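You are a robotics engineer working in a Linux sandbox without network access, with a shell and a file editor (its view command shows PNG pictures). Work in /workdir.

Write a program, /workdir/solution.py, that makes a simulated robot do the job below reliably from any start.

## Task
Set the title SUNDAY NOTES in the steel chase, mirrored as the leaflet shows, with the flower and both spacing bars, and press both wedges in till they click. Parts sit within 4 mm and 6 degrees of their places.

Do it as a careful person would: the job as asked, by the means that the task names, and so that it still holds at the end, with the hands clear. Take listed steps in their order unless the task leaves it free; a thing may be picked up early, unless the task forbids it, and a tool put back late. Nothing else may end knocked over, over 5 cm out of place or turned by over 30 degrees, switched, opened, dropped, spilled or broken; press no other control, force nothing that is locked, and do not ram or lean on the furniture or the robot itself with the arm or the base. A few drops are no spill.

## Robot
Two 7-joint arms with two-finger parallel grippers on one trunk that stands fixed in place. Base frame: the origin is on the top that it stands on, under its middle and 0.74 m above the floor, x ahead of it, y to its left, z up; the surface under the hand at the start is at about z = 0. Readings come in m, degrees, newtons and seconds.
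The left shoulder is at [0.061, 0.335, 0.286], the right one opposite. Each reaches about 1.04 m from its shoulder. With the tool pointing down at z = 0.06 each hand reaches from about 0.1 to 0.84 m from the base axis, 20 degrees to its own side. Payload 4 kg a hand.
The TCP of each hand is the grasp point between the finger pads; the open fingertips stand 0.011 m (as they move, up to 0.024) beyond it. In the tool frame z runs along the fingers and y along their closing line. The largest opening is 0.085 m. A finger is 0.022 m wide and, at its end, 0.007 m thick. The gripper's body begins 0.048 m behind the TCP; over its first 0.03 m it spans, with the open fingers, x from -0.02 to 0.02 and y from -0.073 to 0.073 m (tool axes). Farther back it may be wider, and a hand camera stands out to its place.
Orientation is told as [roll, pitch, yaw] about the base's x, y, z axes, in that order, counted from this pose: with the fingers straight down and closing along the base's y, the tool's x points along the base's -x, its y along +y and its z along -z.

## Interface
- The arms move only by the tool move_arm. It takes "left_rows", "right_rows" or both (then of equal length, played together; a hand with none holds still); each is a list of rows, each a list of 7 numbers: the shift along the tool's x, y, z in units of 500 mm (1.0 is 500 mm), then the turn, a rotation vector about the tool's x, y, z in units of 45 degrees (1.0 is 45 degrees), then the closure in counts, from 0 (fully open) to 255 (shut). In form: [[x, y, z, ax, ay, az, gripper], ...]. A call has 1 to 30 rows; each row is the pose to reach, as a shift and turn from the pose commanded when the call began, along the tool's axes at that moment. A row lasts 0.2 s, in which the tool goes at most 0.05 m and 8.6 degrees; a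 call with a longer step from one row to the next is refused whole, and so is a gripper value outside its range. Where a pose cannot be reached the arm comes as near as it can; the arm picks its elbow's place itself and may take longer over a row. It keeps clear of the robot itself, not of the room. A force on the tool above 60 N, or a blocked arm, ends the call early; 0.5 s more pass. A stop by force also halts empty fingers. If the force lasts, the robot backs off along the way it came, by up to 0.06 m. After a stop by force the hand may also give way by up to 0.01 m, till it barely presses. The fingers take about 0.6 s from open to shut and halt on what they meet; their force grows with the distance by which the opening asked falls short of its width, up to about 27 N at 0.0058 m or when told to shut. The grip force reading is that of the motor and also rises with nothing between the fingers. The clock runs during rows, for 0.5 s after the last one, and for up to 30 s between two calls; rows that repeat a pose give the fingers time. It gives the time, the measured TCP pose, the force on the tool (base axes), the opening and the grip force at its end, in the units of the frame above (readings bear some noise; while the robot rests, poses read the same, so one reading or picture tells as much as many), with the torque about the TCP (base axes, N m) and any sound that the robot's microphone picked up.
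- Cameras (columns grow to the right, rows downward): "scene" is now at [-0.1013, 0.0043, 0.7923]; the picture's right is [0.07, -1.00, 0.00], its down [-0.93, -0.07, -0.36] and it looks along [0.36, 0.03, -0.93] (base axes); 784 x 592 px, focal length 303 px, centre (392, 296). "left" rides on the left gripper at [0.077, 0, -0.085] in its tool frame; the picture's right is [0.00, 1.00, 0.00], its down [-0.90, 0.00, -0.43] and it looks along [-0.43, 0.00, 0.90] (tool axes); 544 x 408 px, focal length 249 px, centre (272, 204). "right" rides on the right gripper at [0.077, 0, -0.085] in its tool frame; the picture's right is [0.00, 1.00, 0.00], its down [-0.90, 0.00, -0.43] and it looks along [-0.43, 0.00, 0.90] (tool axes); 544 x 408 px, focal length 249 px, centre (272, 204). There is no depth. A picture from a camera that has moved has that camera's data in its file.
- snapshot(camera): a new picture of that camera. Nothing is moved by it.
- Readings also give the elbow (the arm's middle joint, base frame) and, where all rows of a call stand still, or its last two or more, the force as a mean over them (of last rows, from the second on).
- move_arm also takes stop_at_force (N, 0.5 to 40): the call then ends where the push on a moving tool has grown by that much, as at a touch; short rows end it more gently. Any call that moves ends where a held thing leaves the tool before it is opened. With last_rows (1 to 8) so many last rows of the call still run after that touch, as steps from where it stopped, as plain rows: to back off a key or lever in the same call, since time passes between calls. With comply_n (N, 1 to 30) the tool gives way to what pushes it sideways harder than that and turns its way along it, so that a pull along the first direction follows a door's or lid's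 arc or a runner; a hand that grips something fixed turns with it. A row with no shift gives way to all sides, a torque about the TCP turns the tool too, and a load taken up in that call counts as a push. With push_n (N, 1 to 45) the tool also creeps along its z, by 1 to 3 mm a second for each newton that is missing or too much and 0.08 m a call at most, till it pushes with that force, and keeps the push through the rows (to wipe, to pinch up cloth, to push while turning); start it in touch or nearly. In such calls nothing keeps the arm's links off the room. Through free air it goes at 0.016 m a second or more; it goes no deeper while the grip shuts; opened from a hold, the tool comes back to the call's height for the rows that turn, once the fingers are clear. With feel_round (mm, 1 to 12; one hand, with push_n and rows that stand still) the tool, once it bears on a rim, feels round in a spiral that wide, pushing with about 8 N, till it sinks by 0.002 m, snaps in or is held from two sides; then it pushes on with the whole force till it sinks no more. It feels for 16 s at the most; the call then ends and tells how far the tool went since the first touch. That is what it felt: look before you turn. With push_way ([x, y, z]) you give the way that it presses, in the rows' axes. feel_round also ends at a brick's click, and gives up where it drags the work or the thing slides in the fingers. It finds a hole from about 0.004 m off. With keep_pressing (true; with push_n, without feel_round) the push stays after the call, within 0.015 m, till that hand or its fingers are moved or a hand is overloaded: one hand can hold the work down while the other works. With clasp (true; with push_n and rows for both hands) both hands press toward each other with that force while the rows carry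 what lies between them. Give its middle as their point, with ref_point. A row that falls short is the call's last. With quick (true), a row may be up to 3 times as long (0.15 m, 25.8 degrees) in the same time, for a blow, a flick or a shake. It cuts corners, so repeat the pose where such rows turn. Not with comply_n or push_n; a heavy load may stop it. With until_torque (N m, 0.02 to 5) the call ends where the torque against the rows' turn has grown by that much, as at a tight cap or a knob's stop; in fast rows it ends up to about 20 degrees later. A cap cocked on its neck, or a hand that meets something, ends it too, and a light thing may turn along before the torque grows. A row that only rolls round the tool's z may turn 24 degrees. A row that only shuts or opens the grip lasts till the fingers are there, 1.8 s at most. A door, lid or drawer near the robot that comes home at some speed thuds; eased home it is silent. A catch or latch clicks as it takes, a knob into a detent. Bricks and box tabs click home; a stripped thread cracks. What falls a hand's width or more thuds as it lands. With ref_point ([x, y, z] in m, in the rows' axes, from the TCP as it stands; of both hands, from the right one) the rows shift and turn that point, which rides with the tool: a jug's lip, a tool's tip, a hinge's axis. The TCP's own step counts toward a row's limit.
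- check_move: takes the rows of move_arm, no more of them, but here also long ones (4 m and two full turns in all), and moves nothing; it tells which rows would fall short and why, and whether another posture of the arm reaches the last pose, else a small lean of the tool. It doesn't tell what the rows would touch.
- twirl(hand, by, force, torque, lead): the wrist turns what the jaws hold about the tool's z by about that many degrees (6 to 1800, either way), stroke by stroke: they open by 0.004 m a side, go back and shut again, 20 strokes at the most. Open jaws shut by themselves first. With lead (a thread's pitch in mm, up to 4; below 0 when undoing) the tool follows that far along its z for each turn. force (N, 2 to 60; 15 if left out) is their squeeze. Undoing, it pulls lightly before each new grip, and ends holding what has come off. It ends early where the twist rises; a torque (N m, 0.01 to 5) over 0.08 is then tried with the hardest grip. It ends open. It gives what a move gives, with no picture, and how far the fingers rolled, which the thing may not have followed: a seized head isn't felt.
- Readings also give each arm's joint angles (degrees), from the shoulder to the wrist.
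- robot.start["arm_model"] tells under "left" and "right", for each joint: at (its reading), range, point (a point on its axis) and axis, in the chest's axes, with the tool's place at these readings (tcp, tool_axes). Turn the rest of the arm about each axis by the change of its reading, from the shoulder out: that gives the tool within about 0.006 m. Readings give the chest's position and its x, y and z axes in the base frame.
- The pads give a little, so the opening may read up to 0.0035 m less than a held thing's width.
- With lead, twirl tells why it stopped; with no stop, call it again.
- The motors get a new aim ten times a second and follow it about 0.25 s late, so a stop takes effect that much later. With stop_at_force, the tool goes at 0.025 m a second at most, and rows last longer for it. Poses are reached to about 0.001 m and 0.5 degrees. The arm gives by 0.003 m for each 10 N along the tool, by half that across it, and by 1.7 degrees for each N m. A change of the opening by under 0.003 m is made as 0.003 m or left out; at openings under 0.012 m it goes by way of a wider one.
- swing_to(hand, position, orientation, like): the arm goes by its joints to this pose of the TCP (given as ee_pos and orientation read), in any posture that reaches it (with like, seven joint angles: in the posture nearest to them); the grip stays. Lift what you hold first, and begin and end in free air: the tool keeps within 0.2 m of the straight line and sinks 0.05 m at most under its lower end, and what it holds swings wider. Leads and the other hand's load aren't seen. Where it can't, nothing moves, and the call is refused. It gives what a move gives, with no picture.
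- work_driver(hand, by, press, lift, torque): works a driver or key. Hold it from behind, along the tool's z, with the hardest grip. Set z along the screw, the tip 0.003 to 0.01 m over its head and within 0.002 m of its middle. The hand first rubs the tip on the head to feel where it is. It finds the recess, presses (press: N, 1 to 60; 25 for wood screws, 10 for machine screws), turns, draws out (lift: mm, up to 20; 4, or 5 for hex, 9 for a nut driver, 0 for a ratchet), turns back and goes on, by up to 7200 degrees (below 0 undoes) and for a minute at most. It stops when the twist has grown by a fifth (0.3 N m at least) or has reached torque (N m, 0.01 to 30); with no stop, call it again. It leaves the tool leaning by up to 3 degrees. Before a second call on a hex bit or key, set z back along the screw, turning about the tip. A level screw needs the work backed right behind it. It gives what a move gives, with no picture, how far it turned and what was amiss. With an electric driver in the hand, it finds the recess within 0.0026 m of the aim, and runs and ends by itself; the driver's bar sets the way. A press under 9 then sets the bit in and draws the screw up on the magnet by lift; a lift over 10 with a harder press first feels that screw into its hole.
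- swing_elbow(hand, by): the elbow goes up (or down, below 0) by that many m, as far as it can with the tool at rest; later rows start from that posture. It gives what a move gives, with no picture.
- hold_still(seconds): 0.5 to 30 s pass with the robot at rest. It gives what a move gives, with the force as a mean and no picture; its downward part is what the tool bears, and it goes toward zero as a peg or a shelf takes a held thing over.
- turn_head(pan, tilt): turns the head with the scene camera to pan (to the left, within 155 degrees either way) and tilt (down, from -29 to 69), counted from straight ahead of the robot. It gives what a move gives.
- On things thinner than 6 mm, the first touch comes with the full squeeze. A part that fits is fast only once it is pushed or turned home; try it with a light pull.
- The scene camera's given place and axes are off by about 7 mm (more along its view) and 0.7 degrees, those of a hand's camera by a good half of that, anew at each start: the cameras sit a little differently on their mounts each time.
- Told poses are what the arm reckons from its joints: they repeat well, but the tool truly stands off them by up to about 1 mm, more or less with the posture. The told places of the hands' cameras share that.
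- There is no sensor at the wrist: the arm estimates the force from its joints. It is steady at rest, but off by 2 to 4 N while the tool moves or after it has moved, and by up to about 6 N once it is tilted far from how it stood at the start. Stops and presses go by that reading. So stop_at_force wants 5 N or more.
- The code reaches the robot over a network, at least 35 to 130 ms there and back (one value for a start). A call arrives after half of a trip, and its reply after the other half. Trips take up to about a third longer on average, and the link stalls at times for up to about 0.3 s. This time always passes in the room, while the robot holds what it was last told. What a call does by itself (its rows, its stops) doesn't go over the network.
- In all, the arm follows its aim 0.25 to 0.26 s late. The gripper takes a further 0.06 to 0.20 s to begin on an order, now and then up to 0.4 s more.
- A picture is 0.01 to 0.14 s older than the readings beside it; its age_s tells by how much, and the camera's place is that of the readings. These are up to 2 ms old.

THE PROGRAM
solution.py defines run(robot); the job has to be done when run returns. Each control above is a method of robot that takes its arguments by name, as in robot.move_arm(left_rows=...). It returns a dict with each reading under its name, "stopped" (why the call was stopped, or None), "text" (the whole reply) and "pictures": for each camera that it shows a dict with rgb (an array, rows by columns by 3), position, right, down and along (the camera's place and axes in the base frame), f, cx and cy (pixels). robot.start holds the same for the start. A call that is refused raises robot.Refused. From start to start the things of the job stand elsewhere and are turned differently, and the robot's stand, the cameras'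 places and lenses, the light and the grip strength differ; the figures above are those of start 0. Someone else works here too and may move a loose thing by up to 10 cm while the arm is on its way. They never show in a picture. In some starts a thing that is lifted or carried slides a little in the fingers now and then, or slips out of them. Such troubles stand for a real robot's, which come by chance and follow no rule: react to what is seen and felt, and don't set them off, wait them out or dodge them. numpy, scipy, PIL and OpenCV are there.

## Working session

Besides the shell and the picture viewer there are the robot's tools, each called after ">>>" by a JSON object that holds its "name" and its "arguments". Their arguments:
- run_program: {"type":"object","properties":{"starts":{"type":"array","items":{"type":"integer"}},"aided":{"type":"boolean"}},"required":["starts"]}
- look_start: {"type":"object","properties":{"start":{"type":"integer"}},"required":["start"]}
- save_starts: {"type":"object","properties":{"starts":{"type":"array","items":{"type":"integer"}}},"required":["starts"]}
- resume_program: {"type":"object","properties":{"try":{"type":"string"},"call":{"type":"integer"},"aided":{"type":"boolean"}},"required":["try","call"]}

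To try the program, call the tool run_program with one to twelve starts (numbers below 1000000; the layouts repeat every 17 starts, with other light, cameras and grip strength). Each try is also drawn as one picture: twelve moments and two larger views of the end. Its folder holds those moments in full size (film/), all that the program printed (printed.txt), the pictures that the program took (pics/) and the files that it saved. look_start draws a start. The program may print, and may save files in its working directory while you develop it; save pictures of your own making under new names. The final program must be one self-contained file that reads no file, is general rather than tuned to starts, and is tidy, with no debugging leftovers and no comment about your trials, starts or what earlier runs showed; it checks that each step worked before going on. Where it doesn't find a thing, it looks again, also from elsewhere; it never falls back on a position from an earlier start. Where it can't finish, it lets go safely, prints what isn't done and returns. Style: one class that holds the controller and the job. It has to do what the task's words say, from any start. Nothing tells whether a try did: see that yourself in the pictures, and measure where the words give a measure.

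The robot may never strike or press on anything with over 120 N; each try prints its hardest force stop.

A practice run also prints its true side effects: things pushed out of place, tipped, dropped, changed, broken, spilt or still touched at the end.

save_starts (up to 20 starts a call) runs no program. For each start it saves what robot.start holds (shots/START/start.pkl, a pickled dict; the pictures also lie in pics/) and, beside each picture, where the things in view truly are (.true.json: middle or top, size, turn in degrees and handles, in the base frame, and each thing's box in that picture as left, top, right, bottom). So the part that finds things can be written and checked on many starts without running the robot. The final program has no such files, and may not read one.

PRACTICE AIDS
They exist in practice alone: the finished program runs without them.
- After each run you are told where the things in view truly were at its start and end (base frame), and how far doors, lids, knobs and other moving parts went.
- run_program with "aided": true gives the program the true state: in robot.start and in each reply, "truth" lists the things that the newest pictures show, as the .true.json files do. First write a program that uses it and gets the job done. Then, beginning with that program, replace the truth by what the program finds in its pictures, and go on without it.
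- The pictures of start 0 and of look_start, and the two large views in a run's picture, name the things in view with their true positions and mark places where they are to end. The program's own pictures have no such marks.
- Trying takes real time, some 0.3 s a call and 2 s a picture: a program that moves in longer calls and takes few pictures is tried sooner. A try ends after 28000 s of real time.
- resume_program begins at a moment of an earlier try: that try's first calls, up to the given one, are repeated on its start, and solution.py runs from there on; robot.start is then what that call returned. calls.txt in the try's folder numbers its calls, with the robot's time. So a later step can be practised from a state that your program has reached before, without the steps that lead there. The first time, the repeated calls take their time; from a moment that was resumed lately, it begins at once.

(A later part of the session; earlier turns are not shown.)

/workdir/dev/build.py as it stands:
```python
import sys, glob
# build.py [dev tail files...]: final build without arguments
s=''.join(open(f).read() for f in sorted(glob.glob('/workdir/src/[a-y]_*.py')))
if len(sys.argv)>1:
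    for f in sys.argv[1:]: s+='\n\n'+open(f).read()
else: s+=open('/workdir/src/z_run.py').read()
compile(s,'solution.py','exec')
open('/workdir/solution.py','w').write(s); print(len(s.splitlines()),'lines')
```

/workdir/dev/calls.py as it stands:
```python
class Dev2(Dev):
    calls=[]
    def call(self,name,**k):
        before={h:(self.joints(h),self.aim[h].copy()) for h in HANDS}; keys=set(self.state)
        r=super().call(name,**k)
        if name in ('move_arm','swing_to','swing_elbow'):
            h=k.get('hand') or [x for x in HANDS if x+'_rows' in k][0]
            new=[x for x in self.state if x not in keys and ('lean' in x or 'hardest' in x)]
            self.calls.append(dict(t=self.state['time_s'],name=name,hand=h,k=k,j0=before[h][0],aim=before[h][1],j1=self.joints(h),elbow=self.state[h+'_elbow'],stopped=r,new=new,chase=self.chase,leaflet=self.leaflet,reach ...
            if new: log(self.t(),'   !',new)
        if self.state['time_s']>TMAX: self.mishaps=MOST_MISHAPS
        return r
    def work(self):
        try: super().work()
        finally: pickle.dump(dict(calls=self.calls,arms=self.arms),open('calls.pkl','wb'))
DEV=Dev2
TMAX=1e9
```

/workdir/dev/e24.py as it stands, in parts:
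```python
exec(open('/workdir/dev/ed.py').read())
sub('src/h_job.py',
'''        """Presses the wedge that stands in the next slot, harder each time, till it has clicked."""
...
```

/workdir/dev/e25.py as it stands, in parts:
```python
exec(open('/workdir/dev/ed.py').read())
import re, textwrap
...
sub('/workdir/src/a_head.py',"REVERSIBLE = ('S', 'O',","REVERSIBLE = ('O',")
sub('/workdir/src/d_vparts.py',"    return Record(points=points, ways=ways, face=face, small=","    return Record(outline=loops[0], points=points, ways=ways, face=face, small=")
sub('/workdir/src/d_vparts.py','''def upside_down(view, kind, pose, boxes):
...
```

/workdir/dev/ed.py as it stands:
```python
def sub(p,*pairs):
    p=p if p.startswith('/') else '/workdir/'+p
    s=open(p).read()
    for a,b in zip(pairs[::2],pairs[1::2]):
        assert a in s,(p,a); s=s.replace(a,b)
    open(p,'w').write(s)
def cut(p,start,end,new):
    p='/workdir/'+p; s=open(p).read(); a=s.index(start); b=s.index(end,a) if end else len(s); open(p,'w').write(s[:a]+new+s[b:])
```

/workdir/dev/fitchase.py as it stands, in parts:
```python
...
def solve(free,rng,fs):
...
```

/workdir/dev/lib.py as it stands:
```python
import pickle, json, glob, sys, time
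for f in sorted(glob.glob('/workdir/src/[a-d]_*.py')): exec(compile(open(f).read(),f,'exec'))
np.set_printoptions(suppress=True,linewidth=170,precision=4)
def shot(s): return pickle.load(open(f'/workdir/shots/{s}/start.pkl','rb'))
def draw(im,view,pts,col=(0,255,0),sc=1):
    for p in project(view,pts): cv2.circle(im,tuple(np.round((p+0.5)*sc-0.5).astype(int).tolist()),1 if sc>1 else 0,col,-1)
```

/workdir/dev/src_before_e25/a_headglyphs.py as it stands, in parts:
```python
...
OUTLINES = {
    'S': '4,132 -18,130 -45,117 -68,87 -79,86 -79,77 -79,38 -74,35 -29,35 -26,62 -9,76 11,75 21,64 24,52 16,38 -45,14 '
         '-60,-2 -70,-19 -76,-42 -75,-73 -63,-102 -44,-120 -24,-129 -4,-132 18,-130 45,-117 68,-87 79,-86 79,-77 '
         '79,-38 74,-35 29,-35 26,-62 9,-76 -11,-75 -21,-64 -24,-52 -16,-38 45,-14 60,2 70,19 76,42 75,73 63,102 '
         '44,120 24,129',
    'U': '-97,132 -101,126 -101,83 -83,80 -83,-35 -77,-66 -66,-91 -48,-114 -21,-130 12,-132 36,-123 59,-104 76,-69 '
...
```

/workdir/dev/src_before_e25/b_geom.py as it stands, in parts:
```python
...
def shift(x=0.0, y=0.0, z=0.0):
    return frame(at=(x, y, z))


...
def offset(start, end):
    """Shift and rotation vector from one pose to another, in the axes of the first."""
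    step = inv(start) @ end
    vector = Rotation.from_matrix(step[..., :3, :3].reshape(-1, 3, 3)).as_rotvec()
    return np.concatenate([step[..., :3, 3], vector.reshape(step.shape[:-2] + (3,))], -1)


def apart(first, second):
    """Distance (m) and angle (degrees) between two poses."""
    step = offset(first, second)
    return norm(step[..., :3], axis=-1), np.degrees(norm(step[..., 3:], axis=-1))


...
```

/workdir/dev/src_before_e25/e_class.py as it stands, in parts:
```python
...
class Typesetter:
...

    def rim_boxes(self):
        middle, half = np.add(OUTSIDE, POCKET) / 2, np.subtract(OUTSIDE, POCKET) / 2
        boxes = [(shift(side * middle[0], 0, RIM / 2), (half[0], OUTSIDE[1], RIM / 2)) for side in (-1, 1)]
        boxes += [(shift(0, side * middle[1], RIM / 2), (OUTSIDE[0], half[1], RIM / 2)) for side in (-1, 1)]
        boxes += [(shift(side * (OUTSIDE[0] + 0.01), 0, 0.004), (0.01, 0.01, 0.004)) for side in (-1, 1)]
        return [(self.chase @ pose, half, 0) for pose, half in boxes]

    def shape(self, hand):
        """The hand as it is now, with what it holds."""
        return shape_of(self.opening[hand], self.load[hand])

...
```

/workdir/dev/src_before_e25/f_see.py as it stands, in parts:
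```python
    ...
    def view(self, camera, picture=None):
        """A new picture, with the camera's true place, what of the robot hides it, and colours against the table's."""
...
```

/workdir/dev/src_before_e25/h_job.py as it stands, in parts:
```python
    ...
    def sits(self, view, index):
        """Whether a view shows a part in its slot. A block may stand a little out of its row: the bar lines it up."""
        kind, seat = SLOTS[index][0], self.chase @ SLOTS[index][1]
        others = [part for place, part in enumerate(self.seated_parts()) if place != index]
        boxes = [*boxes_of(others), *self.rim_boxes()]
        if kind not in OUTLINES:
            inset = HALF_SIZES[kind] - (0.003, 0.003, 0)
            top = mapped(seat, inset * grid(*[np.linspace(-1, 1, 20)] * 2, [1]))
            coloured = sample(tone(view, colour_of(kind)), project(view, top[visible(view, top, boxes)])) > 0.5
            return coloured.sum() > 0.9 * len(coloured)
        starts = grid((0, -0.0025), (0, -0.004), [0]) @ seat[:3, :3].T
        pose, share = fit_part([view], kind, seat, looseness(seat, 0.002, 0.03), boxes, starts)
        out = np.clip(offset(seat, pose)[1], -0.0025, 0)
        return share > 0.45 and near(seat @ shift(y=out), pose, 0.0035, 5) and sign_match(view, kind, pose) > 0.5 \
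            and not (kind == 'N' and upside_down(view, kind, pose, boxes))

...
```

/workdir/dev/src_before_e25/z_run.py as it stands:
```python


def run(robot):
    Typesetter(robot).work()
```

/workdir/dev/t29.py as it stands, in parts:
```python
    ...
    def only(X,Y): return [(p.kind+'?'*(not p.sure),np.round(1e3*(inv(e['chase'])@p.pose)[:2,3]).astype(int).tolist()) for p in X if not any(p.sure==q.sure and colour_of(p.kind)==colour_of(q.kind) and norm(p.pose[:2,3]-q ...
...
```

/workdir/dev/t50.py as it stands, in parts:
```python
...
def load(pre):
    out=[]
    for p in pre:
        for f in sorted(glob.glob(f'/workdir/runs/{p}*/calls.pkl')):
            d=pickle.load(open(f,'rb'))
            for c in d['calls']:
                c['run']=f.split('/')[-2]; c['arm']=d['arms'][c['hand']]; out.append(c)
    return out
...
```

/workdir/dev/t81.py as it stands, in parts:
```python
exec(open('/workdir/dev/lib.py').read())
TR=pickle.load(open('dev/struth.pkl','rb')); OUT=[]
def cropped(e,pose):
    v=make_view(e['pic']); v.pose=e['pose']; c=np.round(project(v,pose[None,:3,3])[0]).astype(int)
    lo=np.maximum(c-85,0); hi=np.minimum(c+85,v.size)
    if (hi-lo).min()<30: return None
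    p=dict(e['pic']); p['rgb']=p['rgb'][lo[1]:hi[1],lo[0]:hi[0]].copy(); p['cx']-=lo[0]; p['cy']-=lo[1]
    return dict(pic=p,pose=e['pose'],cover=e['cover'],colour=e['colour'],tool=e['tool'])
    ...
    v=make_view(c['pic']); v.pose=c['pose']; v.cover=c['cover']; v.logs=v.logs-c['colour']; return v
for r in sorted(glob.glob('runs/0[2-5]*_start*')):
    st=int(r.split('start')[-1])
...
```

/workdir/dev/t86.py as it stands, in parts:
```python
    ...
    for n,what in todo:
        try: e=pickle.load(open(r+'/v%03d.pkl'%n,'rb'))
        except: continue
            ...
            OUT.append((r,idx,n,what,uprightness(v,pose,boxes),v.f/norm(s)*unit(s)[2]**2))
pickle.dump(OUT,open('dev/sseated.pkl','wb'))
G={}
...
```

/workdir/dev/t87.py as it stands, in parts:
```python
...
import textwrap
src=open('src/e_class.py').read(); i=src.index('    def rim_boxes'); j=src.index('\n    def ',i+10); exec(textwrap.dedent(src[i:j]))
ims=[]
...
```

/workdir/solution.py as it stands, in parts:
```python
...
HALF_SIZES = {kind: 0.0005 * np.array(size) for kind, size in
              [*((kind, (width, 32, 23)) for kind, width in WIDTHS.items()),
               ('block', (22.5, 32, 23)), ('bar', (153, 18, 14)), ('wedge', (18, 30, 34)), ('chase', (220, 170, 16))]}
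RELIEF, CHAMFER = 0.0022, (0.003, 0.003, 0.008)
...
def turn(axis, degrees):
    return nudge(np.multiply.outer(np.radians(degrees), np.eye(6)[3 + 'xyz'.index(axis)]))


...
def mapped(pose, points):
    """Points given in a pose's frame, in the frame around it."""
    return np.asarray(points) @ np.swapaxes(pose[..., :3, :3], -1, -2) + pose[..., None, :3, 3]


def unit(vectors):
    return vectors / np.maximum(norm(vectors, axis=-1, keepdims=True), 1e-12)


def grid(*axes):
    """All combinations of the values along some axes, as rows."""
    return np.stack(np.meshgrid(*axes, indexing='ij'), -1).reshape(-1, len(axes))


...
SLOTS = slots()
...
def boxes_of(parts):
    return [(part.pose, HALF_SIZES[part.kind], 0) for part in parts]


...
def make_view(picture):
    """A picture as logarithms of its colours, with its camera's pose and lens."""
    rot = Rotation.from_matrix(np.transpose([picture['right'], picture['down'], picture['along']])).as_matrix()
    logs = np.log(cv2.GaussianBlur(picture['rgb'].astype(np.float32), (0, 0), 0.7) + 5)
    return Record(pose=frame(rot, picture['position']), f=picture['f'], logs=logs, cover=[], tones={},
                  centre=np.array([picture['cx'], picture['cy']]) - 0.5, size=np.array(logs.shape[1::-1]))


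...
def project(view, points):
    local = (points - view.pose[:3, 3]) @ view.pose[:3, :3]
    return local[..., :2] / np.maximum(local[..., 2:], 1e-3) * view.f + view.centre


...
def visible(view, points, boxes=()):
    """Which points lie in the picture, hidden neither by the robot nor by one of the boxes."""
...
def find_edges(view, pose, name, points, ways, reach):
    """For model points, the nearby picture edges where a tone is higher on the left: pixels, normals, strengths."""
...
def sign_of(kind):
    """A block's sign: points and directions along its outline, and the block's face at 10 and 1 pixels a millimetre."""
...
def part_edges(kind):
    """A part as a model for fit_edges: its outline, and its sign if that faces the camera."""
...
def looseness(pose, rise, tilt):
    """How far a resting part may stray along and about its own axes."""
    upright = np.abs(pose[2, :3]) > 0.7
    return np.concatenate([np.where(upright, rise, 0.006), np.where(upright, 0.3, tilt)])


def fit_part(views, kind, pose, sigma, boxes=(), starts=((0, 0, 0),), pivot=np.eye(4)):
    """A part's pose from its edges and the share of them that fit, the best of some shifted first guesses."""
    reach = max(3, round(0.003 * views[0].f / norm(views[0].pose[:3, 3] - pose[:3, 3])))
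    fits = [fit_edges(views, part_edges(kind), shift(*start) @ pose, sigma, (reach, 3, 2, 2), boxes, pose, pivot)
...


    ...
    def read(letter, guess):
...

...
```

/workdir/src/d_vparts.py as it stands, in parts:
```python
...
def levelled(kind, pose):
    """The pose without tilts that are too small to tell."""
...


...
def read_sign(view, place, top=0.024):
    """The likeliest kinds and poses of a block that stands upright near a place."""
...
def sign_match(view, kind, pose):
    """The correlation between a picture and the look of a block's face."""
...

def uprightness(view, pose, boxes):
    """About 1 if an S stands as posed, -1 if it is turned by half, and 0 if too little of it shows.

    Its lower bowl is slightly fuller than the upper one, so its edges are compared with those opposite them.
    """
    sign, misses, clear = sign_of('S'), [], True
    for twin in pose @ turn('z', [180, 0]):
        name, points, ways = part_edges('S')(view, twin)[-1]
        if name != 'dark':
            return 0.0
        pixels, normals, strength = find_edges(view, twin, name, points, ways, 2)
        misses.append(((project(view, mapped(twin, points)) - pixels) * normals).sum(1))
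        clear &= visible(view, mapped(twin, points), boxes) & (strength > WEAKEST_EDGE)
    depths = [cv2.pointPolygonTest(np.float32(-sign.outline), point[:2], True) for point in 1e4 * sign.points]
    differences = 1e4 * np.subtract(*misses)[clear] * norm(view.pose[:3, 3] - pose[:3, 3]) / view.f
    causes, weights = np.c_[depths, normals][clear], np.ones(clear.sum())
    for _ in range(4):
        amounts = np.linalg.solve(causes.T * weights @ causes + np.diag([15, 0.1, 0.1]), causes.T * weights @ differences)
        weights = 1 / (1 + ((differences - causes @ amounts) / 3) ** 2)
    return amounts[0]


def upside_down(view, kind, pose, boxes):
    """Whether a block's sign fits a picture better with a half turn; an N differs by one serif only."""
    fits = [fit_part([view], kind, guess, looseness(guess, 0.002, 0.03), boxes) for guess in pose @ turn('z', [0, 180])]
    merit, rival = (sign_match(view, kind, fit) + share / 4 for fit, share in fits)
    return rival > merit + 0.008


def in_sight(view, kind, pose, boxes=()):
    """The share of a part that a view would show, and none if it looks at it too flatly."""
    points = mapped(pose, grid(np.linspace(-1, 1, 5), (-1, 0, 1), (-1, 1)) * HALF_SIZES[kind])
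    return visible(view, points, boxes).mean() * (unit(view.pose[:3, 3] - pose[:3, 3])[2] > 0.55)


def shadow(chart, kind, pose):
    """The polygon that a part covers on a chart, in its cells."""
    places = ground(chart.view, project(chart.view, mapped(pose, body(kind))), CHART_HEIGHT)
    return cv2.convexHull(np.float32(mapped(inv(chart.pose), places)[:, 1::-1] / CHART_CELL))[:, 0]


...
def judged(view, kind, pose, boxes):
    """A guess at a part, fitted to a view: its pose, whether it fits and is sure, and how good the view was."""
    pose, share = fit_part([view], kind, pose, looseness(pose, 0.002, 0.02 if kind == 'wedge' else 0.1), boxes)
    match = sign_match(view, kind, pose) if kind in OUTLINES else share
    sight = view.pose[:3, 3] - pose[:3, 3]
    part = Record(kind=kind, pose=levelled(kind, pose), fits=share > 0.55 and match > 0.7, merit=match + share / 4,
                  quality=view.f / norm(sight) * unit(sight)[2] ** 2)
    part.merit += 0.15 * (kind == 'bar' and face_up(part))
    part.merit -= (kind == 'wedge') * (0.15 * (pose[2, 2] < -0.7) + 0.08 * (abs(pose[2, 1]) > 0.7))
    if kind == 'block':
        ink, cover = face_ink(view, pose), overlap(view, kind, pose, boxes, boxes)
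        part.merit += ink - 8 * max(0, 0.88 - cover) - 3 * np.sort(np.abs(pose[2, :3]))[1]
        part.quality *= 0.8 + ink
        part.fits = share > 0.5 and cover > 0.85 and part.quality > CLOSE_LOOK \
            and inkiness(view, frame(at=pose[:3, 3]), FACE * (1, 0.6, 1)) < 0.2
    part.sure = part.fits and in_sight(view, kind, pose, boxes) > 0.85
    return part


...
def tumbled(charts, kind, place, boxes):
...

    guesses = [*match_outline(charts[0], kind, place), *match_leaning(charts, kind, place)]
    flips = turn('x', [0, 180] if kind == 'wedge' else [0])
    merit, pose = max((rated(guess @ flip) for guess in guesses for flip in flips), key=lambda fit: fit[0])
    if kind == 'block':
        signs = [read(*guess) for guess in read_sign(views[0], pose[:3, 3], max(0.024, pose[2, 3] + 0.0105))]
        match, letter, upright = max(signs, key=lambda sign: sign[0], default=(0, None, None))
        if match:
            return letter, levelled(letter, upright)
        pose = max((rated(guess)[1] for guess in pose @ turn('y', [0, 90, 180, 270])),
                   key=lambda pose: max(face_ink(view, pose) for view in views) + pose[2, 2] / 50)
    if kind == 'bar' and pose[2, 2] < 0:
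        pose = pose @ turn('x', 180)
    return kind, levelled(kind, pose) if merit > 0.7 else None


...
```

View /workdir/dev/m1.png

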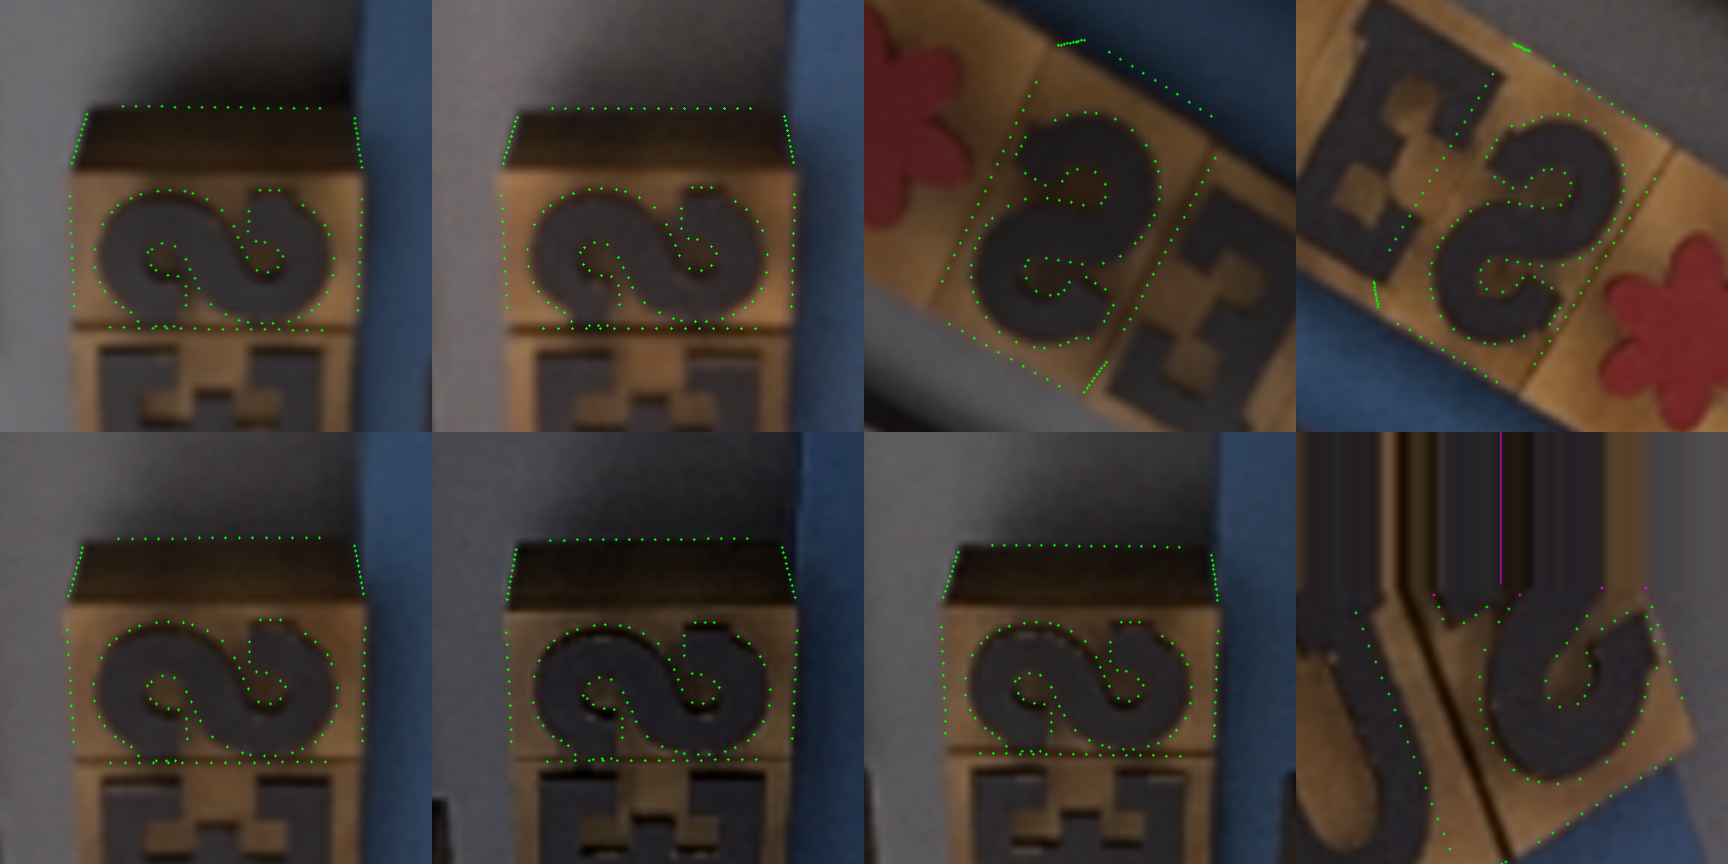

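```bash
cd /workdir && cat > dev/t88.py <<'E'
exec(open('/workdir/dev/lib.py').read())
import textwrap
src=open('src/e_class.py').read(); i=src.index('    def rim_boxes'); j=src.index('\n    def ',i+10); exec(textwrap.dedent(src[i:j]))
exec(open('dev/t81.py').read().split('OUT=[]\n')[1].split('for r in')[0])
O=pickle.load(open('dev/sseated.pkl','rb')); G={}; OUT=[]
for o in O: G.setdefault(o[:2],[]).append(o)
for k,g in G.items():
    tot=sum(o[4] for o in g if o[3])
    if abs(tot)<1.5: continue
    for r,idx,n,what,u,q in g:
        e=pickle.load(open(r+'/v%03d.pkl'%n,'rb')); seat=e['chase']@SLOTS[idx][1]; c=cropped(e,seat)
        if c is None: continue
        v=mk(c); others=[Record(kind=k,pose=e['chase']@s) for i,(k,s) in enumerate(SLOTS[:e['seated']]) if i!=idx]
        boxes=[*boxes_of(others),*rim_boxes(Record(chase=e['chase']))]
        starts=grid((0,-0.0025),(0,-0.004),[0])@seat[:3,:3].T; seat=seat@turn('z',0 if tot>0 else 180)
        pose,share=fit_part([v],'S',seat,looseness(seat,0.002,0.03),boxes,starts)
        OUT.append(dict(c=c,pose=pose,q=q,boxes=boxes,what='%s%d'%(what or 'sits',idx),run=r,n=n))
pickle.dump(OUT,open('dev/sviews2.pkl','wb')); print(len(OUT))
E
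python dev/t88.py; cat > dev/t89.py <<'E'
exec(open('/workdir/dev/lib.py').read())
D=pickle.load(open('dev/sviews.pkl','rb'))+pickle.load(open('dev/sviews2.pkl','rb'))
def mk(c):
    v=make_view(c['pic']); v.pose=c['pose']; v.cover=c['cover']; v.logs=v.logs-c['colour']; return v
sign=sign_of('S'); depths=np.array([cv2.pointPolygonTest(np.float32(-sign.outline), p[:2], True) for p in 1e4*sign.points]); F=[]
for o in D:
    v=mk(o['c']); pose=o['pose']; f=dict(m=[],st=[],vis=[],edge=[],facing=[])
    for twin in pose@turn('z',[180,0]):
        name,points,ways=part_edges('S')(v,twin)[-1]
        pixels,normals,strength=find_edges(v,twin,name,points,ways,2)
        f['m'].append(((project(v,mapped(twin,points))-pixels)*normals).sum(1)); f['st'].append(strength); f['vis'].append(visible(v,mapped(twin,points),o.get('boxes',())))
        eye=(inv(twin)@v.pose)[:3,3]; ray=points-eye; foot=points+ray*((HALF_SIZES['S'][2]-RELIEF-points[:,2])/ray[:,2])[:,None]
        f['edge'].append((HALF_SIZES['S'][:2]-np.abs(foot[:,:2])).min(1)); f['facing'].append((np.cross(ways,(0,0,1))*unit(-ray)).sum(1))
    f={k:np.array(x) for k,x in f.items()}; f['normals']=normals; f['scale']=v.f/norm(v.pose[:3,3]-pose[:3,3]); f['eye']=unit(eye)
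    f['what']=o.get('what') or ('loose' if o['q']>1000 else 'far'); F.append(f)
pickle.dump((F,depths,sign.points),open('dev/sfeat.pkl','wb'))
E
python dev/t89.py; cat > dev/t90.py <<'E'
import pickle,numpy as np
F,depths,P=pickle.load(open('/workdir/dev/sfeat.pkl','rb')); W=np.array([f['what'] for f in F])
def stat(f,edge=-1,ridge=15,c=3,weak=0.12,power=0,extra=False,clip=9):
    ok=f['vis'].all(0)&(f['st']>weak).all(0)&(f['edge']>edge).all(0)
    y=1e4*(f['m'][0]-f['m'][1])[ok]/f['scale']; X=np.c_[np.clip(depths,-clip,clip),f['normals']]
    X=X[ok]; w0=(np.minimum(f['st'].min(0)[ok]/0.4,1))**power; w=w0
    for _ in range(4):
        a=np.linalg.solve(X.T*w@X+np.diag([ridge]+[0.1]*(X.shape[1]-1)),X.T*w@y); w=w0/(1+((y-X@a)/c)**2)
    return a[0],ok.sum()
def ev(**k):
    r=np.array([stat(f,**k) for f in F]); s=r[:,0]; out=[]
    for w in ('far','loose','sits0','sits11','insp0','insp11'):
        m=(W==w)&(r[:,1]>25); out.append('%s %.2f/%.2f/%.2f'%(w,s[m].mean(),s[m].std(),s[W==w].min()))
    print(k,'|',' | '.join(out))
if __name__=='__main__':
    import re; print([l for l in open('/workdir/solution.py') if l.startswith('WEAKEST')], np.percentile(np.concatenate([f['st'].ravel() for f in F]),[5,25,50,75]))
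    ev(); ev(edge=0.0006); ev(edge=0.001); ev(edge=0.0013); ev(edge=0.0018); ev(power=1); ev(power=2); ev(power=2,edge=0.001); ev(c=2); ev(c=5); ev(weak=0.25); ev(weak=0.25,edge=0.001)
E
python dev/t90.py
```

```text
981
['WEAKEST_EDGE = 0.025\n'] [0.03038909 0.13589737 0.24010642 0.32778643]
{} | far 1.07/0.33/-0.45 | loose 1.02/0.26/0.10 | sits0 0.87/0.27/0.20 | sits11 0.78/0.46/-0.29 | insp0 1.01/0.26/-0.00 | insp11 1.01/0.24/0.24
{'edge': 0.0006} | far 1.01/0.35/-0.45 | loose 1.02/0.25/0.10 | sits0 0.91/0.24/0.31 | sits11 0.83/0.36/-0.11 | insp0 1.00/0.26/0.00 | insp11 1.01/0.24/0.24
{'edge': 0.001} | far 1.00/0.36/-0.45 | loose 1.03/0.25/0.10 | sits0 0.93/0.21/0.10 | sits11 0.84/0.35/-0.25 | insp0 1.00/0.25/-0.02 | insp11 1.01/0.24/0.24
{'edge': 0.0013} | far 0.97/0.37/-0.45 | loose 1.02/0.24/0.22 | sits0 0.96/0.23/0.08 | sits11 0.84/0.32/-0.24 | insp0 0.99/0.26/-0.02 | insp11 0.99/0.25/0.18
{'edge': 0.0018} | far 0.92/0.36/-0.78 | loose 0.99/0.25/0.13 | sits0 0.92/0.27/0.04 | sits11 0.88/0.26/-0.25 | insp0 0.95/0.32/-0.18 | insp11 0.98/0.28/0.17
{'power': 1} | far 1.01/0.31/-0.24 | loose 0.91/0.24/0.14 | sits0 0.79/0.24/0.22 | sits11 0.67/0.39/-0.30 | insp0 0.89/0.23/-0.06 | insp11 0.85/0.22/0.17
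{'power': 2} | far 0.93/0.32/-0.12 | loose 0.77/0.24/0.12 | sits0 0.70/0.24/0.15 | sits11 0.56/0.32/-0.08 | insp0 0.76/0.23/-0.07 | insp11 0.66/0.21/0.11
{'power': 2, 'edge': 0.001} | far 0.81/0.31/-0.12 | loose 0.75/0.23/0.14 | sits0 0.68/0.21/0.12 | sits11 0.57/0.27/-0.03 | insp0 0.69/0.22/-0.01 | insp11 0.65/0.21/0.10
{'c': 2} | far 1.00/0.31/-0.38 | loose 0.97/0.25/0.13 | sits0 0.83/0.26/0.18 | sits11 0.72/0.41/-0.26 | insp0 0.95/0.25/-0.05 | insp11 0.95/0.24/0.17
{'c': 5} | far 1.12/0.35/-0.59 | loose 1.06/0.28/-0.07 | sits0 0.89/0.27/0.22 | sits11 0.82/0.53/-0.46 | insp0 1.05/0.27/0.00 | insp11 1.06/0.24/0.31
{'weak': 0.25} | far 1.05/0.34/-0.07 | loose 0.90/0.28/-0.17 | sits0 0.83/0.26/-0.23 | sits11 0.75/0.36/-0.19 | insp0 0.82/0.27/-0.21 | insp11 0.80/0.30/-0.11
{'weak': 0.25, 'edge': 0.001} | far 1.01/0.35/-0.55 | loose 0.92/0.25/-0.17 | sits0 0.90/0.20/-0.22 | sits11 0.85/0.24/-0.08 | insp0 0.80/0.23/-0.17 | insp11 0.80/0.30/-0.11
```

```bash
cd /workdir && cat > dev/t91.py <<'E'
exec(open('/workdir/dev/t90.py').read().split("if __name__")[0])
for w in (0.025,0.05,0.08,0.1,0.12,0.15,0.18): ev(weak=w)
print()
def stat(f,k=0.5,ridge=15,c=3,edge=-1):
    ok=f['vis'].all(0)&(f['st']>k*np.median(f['st'],1,keepdims=True)).all(0)&(f['edge']>edge).all(0)
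    y=1e4*(f['m'][0]-f['m'][1])[ok]/f['scale']; X=np.c_[depths,f['normals']][ok]; w=np.ones(len(y))
    for _ in range(4):
        a=np.linalg.solve(X.T*w@X+np.diag([ridge,0.1,0.1]),X.T*w@y); w=1/(1+((y-X@a)/c)**2)
    return a[0],ok.sum()
for k in (0.3,0.4,0.5,0.6,0.7): ev(k=k)
for k in (0.4,0.5,0.6): ev(k=k,edge=0.0012)
E
python dev/t91.py
```

```text
{'weak': 0.025} | far 1.04/0.37/-0.39 | loose 1.01/0.27/0.03 | sits0 0.83/0.32/-0.07 | sits11 0.79/0.60/-1.04 | insp0 1.04/0.27/-0.13 | insp11 1.04/0.29/0.25
{'weak': 0.05} | far 1.04/0.35/-0.20 | loose 1.02/0.26/0.20 | sits0 0.83/0.31/0.04 | sits11 0.78/0.56/-0.92 | insp0 1.04/0.26/-0.28 | insp11 1.03/0.28/0.28
{'weak': 0.08} | far 1.05/0.34/-0.37 | loose 1.02/0.26/0.16 | sits0 0.85/0.29/0.17 | sits11 0.79/0.52/-0.77 | insp0 1.03/0.25/-0.28 | insp11 1.03/0.27/0.28
{'weak': 0.1} | far 1.06/0.34/-0.44 | loose 1.02/0.26/0.22 | sits0 0.86/0.28/0.20 | sits11 0.77/0.49/-0.64 | insp0 1.02/0.25/-0.03 | insp11 1.04/0.25/0.24
{'weak': 0.12} | far 1.07/0.33/-0.45 | loose 1.02/0.26/0.10 | sits0 0.87/0.27/0.20 | sits11 0.78/0.46/-0.29 | insp0 1.01/0.26/-0.00 | insp11 1.01/0.24/0.24
{'weak': 0.15} | far 1.07/0.34/-0.45 | loose 1.00/0.27/0.06 | sits0 0.87/0.25/0.03 | sits11 0.79/0.46/-0.86 | insp0 0.97/0.27/-0.16 | insp11 0.97/0.25/0.19
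{'weak': 0.18} | far 1.07/0.35/-0.47 | loose 0.97/0.26/-0.13 | sits0 0.86/0.25/0.14 | sits11 0.84/0.45/-0.84 | insp0 0.93/0.27/-0.37 | insp11 0.92/0.26/-0.11

{'k': 0.3} | far 1.06/0.34/-0.37 | loose 1.02/0.26/0.16 | sits0 0.85/0.29/0.17 | sits11 0.77/0.57/-0.92 | insp0 1.04/0.26/-0.28 | insp11 1.04/0.27/0.29
{'k': 0.4} | far 1.07/0.34/-0.19 | loose 1.02/0.27/0.16 | sits0 0.86/0.28/0.20 | sits11 0.79/0.54/-0.92 | insp0 1.03/0.26/-0.28 | insp11 1.04/0.26/0.29
{'k': 0.5} | far 1.07/0.34/-0.34 | loose 1.02/0.26/0.10 | sits0 0.86/0.27/0.20 | sits11 0.80/0.50/-0.86 | insp0 1.01/0.27/-0.28 | insp11 1.04/0.25/0.30
{'k': 0.6} | far 1.08/0.35/-0.37 | loose 1.01/0.27/0.11 | sits0 0.87/0.26/0.20 | sits11 0.77/0.48/-0.77 | insp0 0.98/0.27/-0.03 | insp11 1.04/0.24/0.35
{'k': 0.7} | far 1.07/0.36/-0.45 | loose 1.00/0.27/0.09 | sits0 0.86/0.25/0.25 | sits11 0.77/0.49/-0.68 | insp0 0.95/0.27/-0.16 | insp11 1.01/0.23/0.24
{'k': 0.4, 'edge': 0.0012} | far 0.99/0.36/-0.32 | loose 1.02/0.25/0.16 | sits0 0.92/0.26/0.07 | sits11 0.82/0.42/-0.27 | insp0 1.02/0.26/-0.15 | insp11 1.02/0.27/0.13
{'k': 0.5, 'edge': 0.0012} | far 1.00/0.35/-0.38 | loose 1.02/0.24/0.14 | sits0 0.93/0.23/0.24 | sits11 0.84/0.36/-0.12 | insp0 0.99/0.27/-0.15 | insp11 1.02/0.25/0.28
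{'k': 0.6, 'edge': 0.0012} | far 1.04/0.33/-0.41 | loose 1.02/0.24/0.11 | sits0 0.95/0.22/0.36 | sits11 0.86/0.31/-0.29 | insp0 0.95/0.27/-0.10 | insp11 1.01/0.24/0.26
```

```bash
cd /workdir && cat > dev/e26.py <<'E'
exec(open('/workdir/dev/ed.py').read())
cut('src/d_vparts.py','def uprightness','def in_sight','''def uprightness(view, pose, boxes):
    """About 1 if an S stands as posed, -1 if it is turned by half, and 0 if too little of it shows.

    Its lower bowl is slightly fuller than the upper one, so each edge that shows against the block's own wood is
    compared with the one opposite it. Lengths are in tenths of a millimetre here.
    """
    sign, half, misses, clear = sign_of('S'), HALF_SIZES['S'], [], True
    for twin in pose @ turn('z', [180, 0]):
        name, points, ways = part_edges('S')(view, twin)[-1]
        if name != 'dark':
            return 0.0
        pixels, normals, strength = find_edges(view, twin, name, points, ways, 2)
        misses.append(((project(view, mapped(twin, points)) - pixels) * normals).sum(1))
        rays = (inv(twin) @ view.pose)[:3, 3] - points
        backdrop = points - rays * (points[:, 2:] - half[2] + RELIEF) / rays[:, 2:]
        clear &= visible(view, mapped(twin, points), boxes) & (strength > 0.1)
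        clear &= (np.abs(backdrop) < half - 0.0012).all(1)
    depths = [cv2.pointPolygonTest(np.float32(-sign.outline), point[:2], True) for point in 1e4 * sign.points]
    excess = 1e4 * np.subtract(*misses)[clear] * norm(view.pose[:3, 3] - pose[:3, 3]) / view.f
    causes, weights = np.c_[depths, normals][clear], 1
    for _ in range(4):
        amounts = np.linalg.solve(causes.T * weights @ causes + np.diag([15, 0.1, 0.1]), causes.T * weights @ excess)
        weights = 1 / (1 + ((excess - causes @ amounts) / 3) ** 2)
    return amounts[0]


def righted(views, kind, pose, boxes):
    """A part's pose, with a half turn if it is an S that stands the other way round."""
    return pose @ turn('z', 180 * (kind == 'S' and sum(uprightness(view, pose, boxes) for view in views) < 0))


def upside_down(view, kind, pose, boxes):
    """Whether an S or an N clearly fits a picture better with a half turn; an N differs by one serif only."""
    if kind != 'N':
        return kind == 'S' and uprightness(view, pose, boxes) < -0.5
    fits = [fit_part([view], kind, guess, looseness(guess, 0.002, 0.03), boxes) for guess in pose @ turn('z', [0, 180])]
    merit, rival = (sign_match(view, kind, fit) + share / 4 for fit, share in fits)
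    return rival > merit + 0.008


''')
sub('src/d_vparts.py','''    match = sign_match(view, kind, pose) if kind in OUTLINES else share
''','''    pose = righted([view], kind, pose, boxes)
    match = sign_match(view, kind, pose) if kind in OUTLINES else share
''','''            return letter, levelled(letter, upright)
''','''            return letter, levelled(letter, righted(views, letter, upright, boxes))
''')
sub('src/h_job.py',"and not (kind == 'N' and upside_down(view, kind, pose, boxes))","and not upside_down(view, kind, pose, boxes)")
E
python dev/e26.py && cat > dev/t92.py <<'E'
exec(open('/workdir/dev/lib.py').read())
D=pickle.load(open('dev/sviews.pkl','rb'))+pickle.load(open('dev/sviews2.pkl','rb'))
def mk(c):
    v=make_view(c['pic']); v.pose=c['pose']; v.cover=c['cover']; v.logs=v.logs-c['colour']; return v
rng=np.random.default_rng(0); R=[]; W=[]; I=[]
for o in D:
    v=mk(o['c']); r=[]; b=o.get('boxes',())
    for f in (0,180):
        g=o['pose']@shift(*rng.uniform(-5e-4,5e-4,2))@turn('z',f+rng.uniform(-3,3))
        p,s=fit_part([v],'S',g,looseness(g,0.002,0.05),b); r.append(uprightness(v,p,b))
    R.append(r); W.append(o.get('what') or ('loose' if o['q']>1000 else 'far'))
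    if 'what' not in o and o['q']>800:
        fits=[f for f in (judged(v,*g,()) for g in read_sign(v,o['pose'][:3,3])) if f.fits]; f=max(fits,key=lambda f:f.merit,default=None)
        I.append('none' if f is None else f.kind+(' ok' if apart(f.pose,o['pose'])[1]<15 else ' WRONG'))
R=np.array(R); W=np.array(W)
for w in sorted(set(W)):
    m=W==w; print(w,m.sum(),'true %.2f/%.2f min %.2f  alarms %d'%(R[m,0].mean(),R[m,0].std(),R[m,0].min(),(R[m,0]<-.5).sum()),'| turned max %.2f caught %.2f'%(R[m,1].max(),(R[m,1]<-.5).mean()))
print({k:I.count(k) for k in set(I)})
E
time python dev/t92.py; cat dev/mockall.sh
```

```text
far 317 true 0.95/0.38 min -0.37  alarms 0 | turned max 0.38 caught 0.85
insp0 510 true 0.84/0.44 min -0.10  alarms 0 | turned max 0.07 caught 0.81
insp11 288 true 1.00/0.25 min 0.12  alarms 0 | turned max -0.21 caught 0.96
loose 518 true 1.02/0.25 min 0.19  alarms 0 | turned max -0.15 caught 0.97
sits0 91 true 0.87/0.30 min -0.45  alarms 0 | turned max 0.46 caught 0.92
sits11 92 true 0.76/0.38 min -0.23  alarms 0 | turned max 0.26 caught 0.73
{'none': 1, 'S WRONG': 7, 'S ok': 611}
#!/bin/bash
printf '%s\n' "$@" | OMP_NUM_THREADS=1 OPENBLAS_NUM_THREADS=1 xargs -P 2 -I{} sh -c 'timeout ${T:-200} python /workdir/dev/mock2.py {} || echo start {} TIMEOUT'
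real	1m58.917s
user	1m55.819s
sys	0m2.159s
```

```bash
cd /workdir && cat > dev/t93.py <<'E'
exec(open('/workdir/dev/lib.py').read())
D=pickle.load(open('dev/sviews.pkl','rb'))
def mk(c):
    v=make_view(c['pic']); v.pose=c['pose']; v.cover=c['cover']; v.logs=v.logs-c['colour']; return v
for i,o in enumerate(D):
    if o['q']<=800: continue
    v=mk(o['c'])
    fits=[f for f in (judged(v,*g,()) for g in read_sign(v,o['pose'][:3,3])) if f.fits]; f=max(fits,key=lambda f:f.merit,default=None)
    if f is not None and apart(f.pose,o['pose'])[1]>=15:
        print(i,o['run'],o['n'],int(o['q']),'slant %.0f'%o['slant'],'u true %.2f'%uprightness(v,o['pose'],()),'tilt %.0f'%np.degrees(np.arccos(o['pose'][2,2])),[(g.kind,round(float(g.merit),3),round(float(uprightness(v,g.pose,())),2),(offset(o['pose'],g.pose)[:3]*1e3).round(1).tolist(),round(float(apart(g.pose,o['pose'])[1]))) for g in fits])
E
python dev/t93.py
```

```text
34 runs/020_start8 060 1213 slant 7 u true 1.27 tilt 22 [('S', 1.037, 1.35, [4.0, 0.7, -0.5], 22), ('S', 1.022, 1.34, [3.9, 0.7, -0.4], 22)]
37 runs/020_start8 073 1432 slant 8 u true 1.24 tilt 20 [('S', 0.918, 0.91, [2.1, 0.6, 0.8], 20), ('S', 0.922, 1.09, [2.2, 0.6, 0.7], 20)]
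128 runs/023_start31 060 803 slant 19 u true -0.44 tilt 4 [('S', 0.93, 0.38, [-0.1, -0.0, 1.2], 180), ('S', 0.931, 0.46, [-0.1, 0.0, 1.1], 180)]
530 runs/042_start93 067 1177 slant 6 u true 1.12 tilt 22 [('S', 0.984, 1.27, [2.7, 0.5, 0.5], 22), ('S', 0.982, 1.24, [2.8, 0.5, 0.5], 22)]
648 runs/048_start178 064 1259 slant 6 u true 1.02 tilt 21 [('S', 1.05, 0.87, [3.8, 0.9, -0.5], 21), ('S', 1.043, 0.79, [3.6, 0.9, -0.2], 21)]
649 runs/048_start178 068 1699 slant 5 u true 1.29 tilt 20 [('S', 1.036, 1.4, [3.6, 1.0, -0.0], 20), ('S', 1.027, 1.19, [3.0, 0.9, 0.3], 21)]
808 runs/058_start263 066 1279 slant 6 u true 1.08 tilt 22 [('S', 0.979, 1.2, [3.5, 0.7, -0.1], 22), ('S', 0.987, 1.21, [3.8, 0.7, -0.5], 22)]
```

```bash
cd /workdir && python dev/build.py && awk 'length>120' solution.py; head -c 2500 dev/mock2.py; echo; (time T=250 dev/mockall.sh 0 1 2 3) 2>&1 | tail -20
```

```text
2124 lines
# planner test with oracle vision: python dev/mock2.py start...   (uses src/*.py + dev/trace.py)
import sys, os, glob
src=''.join(open(f).read() for f in sorted(glob.glob('/workdir/src/[a-y]_*.py')))
exec(compile(src,'solution.py','exec'))
m=open('/workdir/dev/mock.py').read(); exec(m[m.index('class Mock'):m.index("if __name__")])
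import pickle, json, time
VERBOSE=os.environ.get('V')
def world(n):
    from collections import Counter
    need=Counter(k for k,_ in SLOTS); W=[]
    for s in range(n%17,57,17):
        for f in sorted(glob.glob(f'/workdir/shots/{s}/pics/*.true.json'))[::-1]:
            for t in json.load(open(f))['things']:
                if t['name'] not in TN: continue
                k=TN[t['name']]; P=shift(*t['centre'])@turn('z',t['yaw'])@turn('y',90 if t['tilt']>60 else 0)@turn('x',t['tilt'] if t['tilt']<60 else 0)
                if need[k]>0 and all(norm(w.pose[:3,3]-P[:3,3])>0.02 for w in W): W.append(Record(kind=k,pose=P)); need[k]-=1
    return W
def find_parts(view,chase,boxes,known=()):
    out=[]
    for w in WORLD:
        if any(norm(k.pose[:3,3]-w.pose[:3,3])<0.008 for k in known): continue
        sight=view.pose[:3,3]-w.pose[:3,3]; scale=view.f/norm(sight)
        if visible(view,corners_of(w.kind,w.pose),boxes).mean()<0.5 or unit(sight)[2]<0.4: continue
        q=scale*unit(sight)[2]**2 if scale>LEAST_SCALE else 0; sure=q>0 and in_sight(view,w.kind,w.pose,boxes)>0.85; k=w.kind
        if k in OUTLINES and w.pose[2,2]<0.7: k='block'; sure&=q>CLOSE_LOOK
        elif k in OUTLINES and not sure: k='block'
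        out.append(Record(kind=k,pose=w.pose.copy(),sure=sure,quality=q))
    return out
def fit_part(views,kind,pose,*a):
    return pose,1.0
def find_chase(view,f=find_chase):
    global CH
    if CH is None: CH=f(view)
    return CH
os.makedirs('/tmp/mock',exist_ok=True)
for n in map(int,sys.argv[1:]):
    os.makedirs(f'/tmp/mock/{n}',exist_ok=True); os.chdir(f'/tmp/mock/{n}')
    exec(open('/workdir/dev/trace.py').read().replace("pickle.dump(","(lambda *a:0)(").replace("open('v%03d.pkl'%self.n,'wb')","0")); WORLD=world(n); CH=None
    class Oracle(Dev):
        def fit_chase(s,view,pose,*a): return pose
        def advance(s):
            pickle.dump({k:v for k,v in vars(s).items() if k not in('robot','held')},open('state.pkl','wb')); super().advance()
        def recover(s):
            super().recover(); s.mishaps+=6
        def measure_load(s,*a): pass
        def puzzle_out(s,part,view):
            w=min(WORLD,key=la
start 1 seated 16 sim 529 s, 395 calls, 83 pics, cpu 37 s 2 hands; aside 3 swings 6 loaded 0 trouble 0 
start 0 seated 16 sim 571 s, 429 calls, 92 pics, cpu 47 s 2 hands; aside 5 swings 6 loaded 0 trouble 0 
start 3 seated 16 sim 550 s, 418 calls, 88 pics, cpu 41 s 2 hands; aside 4 swings 7 loaded 0 trouble 0 {'N': 1}
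start 2 seated 16 sim 721 s, 499 calls, 96 pics, cpu 53 s 2 hands; aside 7 swings 19 loaded 0 trouble 0 {'S': 1}

real	1m30.959s
user	2m52.492s
sys	0m2.259s
```

```bash
cd /workdir && (time T=250 dev/mockall.sh 4 5 6 7 8 9 10 11 12 13 14 15 16) 2>&1 | tail -20
```

```text
start 4 seated 16 sim 581 s, 441 calls, 93 pics, cpu 52 s 2 hands; aside 7 swings 5 loaded 0 trouble 0 
start 5 seated 16 sim 656 s, 471 calls, 93 pics, cpu 52 s 2 hands; aside 7 swings 12 loaded 0 trouble 0 
start 6 seated 16 sim 649 s, 467 calls, 95 pics, cpu 48 s 2 hands; aside 6 swings 10 loaded 0 trouble 0 {'A': 1}
start 7 seated 16 sim 628 s, 459 calls, 93 pics, cpu 48 s 2 hands; aside 6 swings 11 loaded 0 trouble 0 
start 9 seated 16 sim 555 s, 408 calls, 84 pics, cpu 41 s 2 hands; aside 3 swings 8 loaded 0 trouble 0 
start 8 seated 16 sim 595 s, 438 calls, 90 pics, cpu 57 s 2 hands; aside 5 swings 9 loaded 0 trouble 0 
start 10 seated 16 sim 584 s, 432 calls, 90 pics, cpu 53 s 2 hands; aside 4 swings 8 loaded 0 trouble 0 
start 11 seated 16 sim 586 s, 434 calls, 88 pics, cpu 38 s 2 hands; aside 5 swings 8 loaded 0 trouble 0 {'E': 1}
start 13 seated 16 sim 564 s, 415 calls, 85 pics, cpu 42 s 2 hands; aside 4 swings 8 loaded 0 trouble 0 {'E': 1}
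start 12 seated 16 sim 597 s, 431 calls, 88 pics, cpu 43 s 2 hands; aside 4 swings 8 loaded 0 trouble 0 
start 15 seated 16 sim 633 s, 443 calls, 87 pics, cpu 47 s 2 hands; aside 4 swings 13 loaded 0 trouble 0 
start 14 seated 16 sim 608 s, 452 calls, 91 pics, cpu 52 s 2 hands; aside 7 swings 8 loaded 0 trouble 0 
start 16 seated 16 sim 561 s, 426 calls, 88 pics, cpu 43 s 2 hands; aside 5 swings 8 loaded 0 trouble 0 {'S': 1}

real	5m30.512s
user	9m59.199s
sys	0m6.883s
```

```bash
cd /workdir && python dev/build.py dev/trace.py dev/calls.py && cat dev/sum.sh
```

```text
2236 lines
#!/bin/bash
# compact story of a run: dev/sum.sh runs/NNN_startS [all]
for r in "$@"; do echo "== $r"; grep -E 'TROUBLE|short:|LOADED|taken False|False \[|Error|!' $r/trace.txt | grep -v "heard': 'snap" | sed 's/RuntimeError: //; s/; the comm.*\[/ [/; s/stopped in row [0-9]* //' | cut -c1-${W:-170} | head -${N:-12}; done
```

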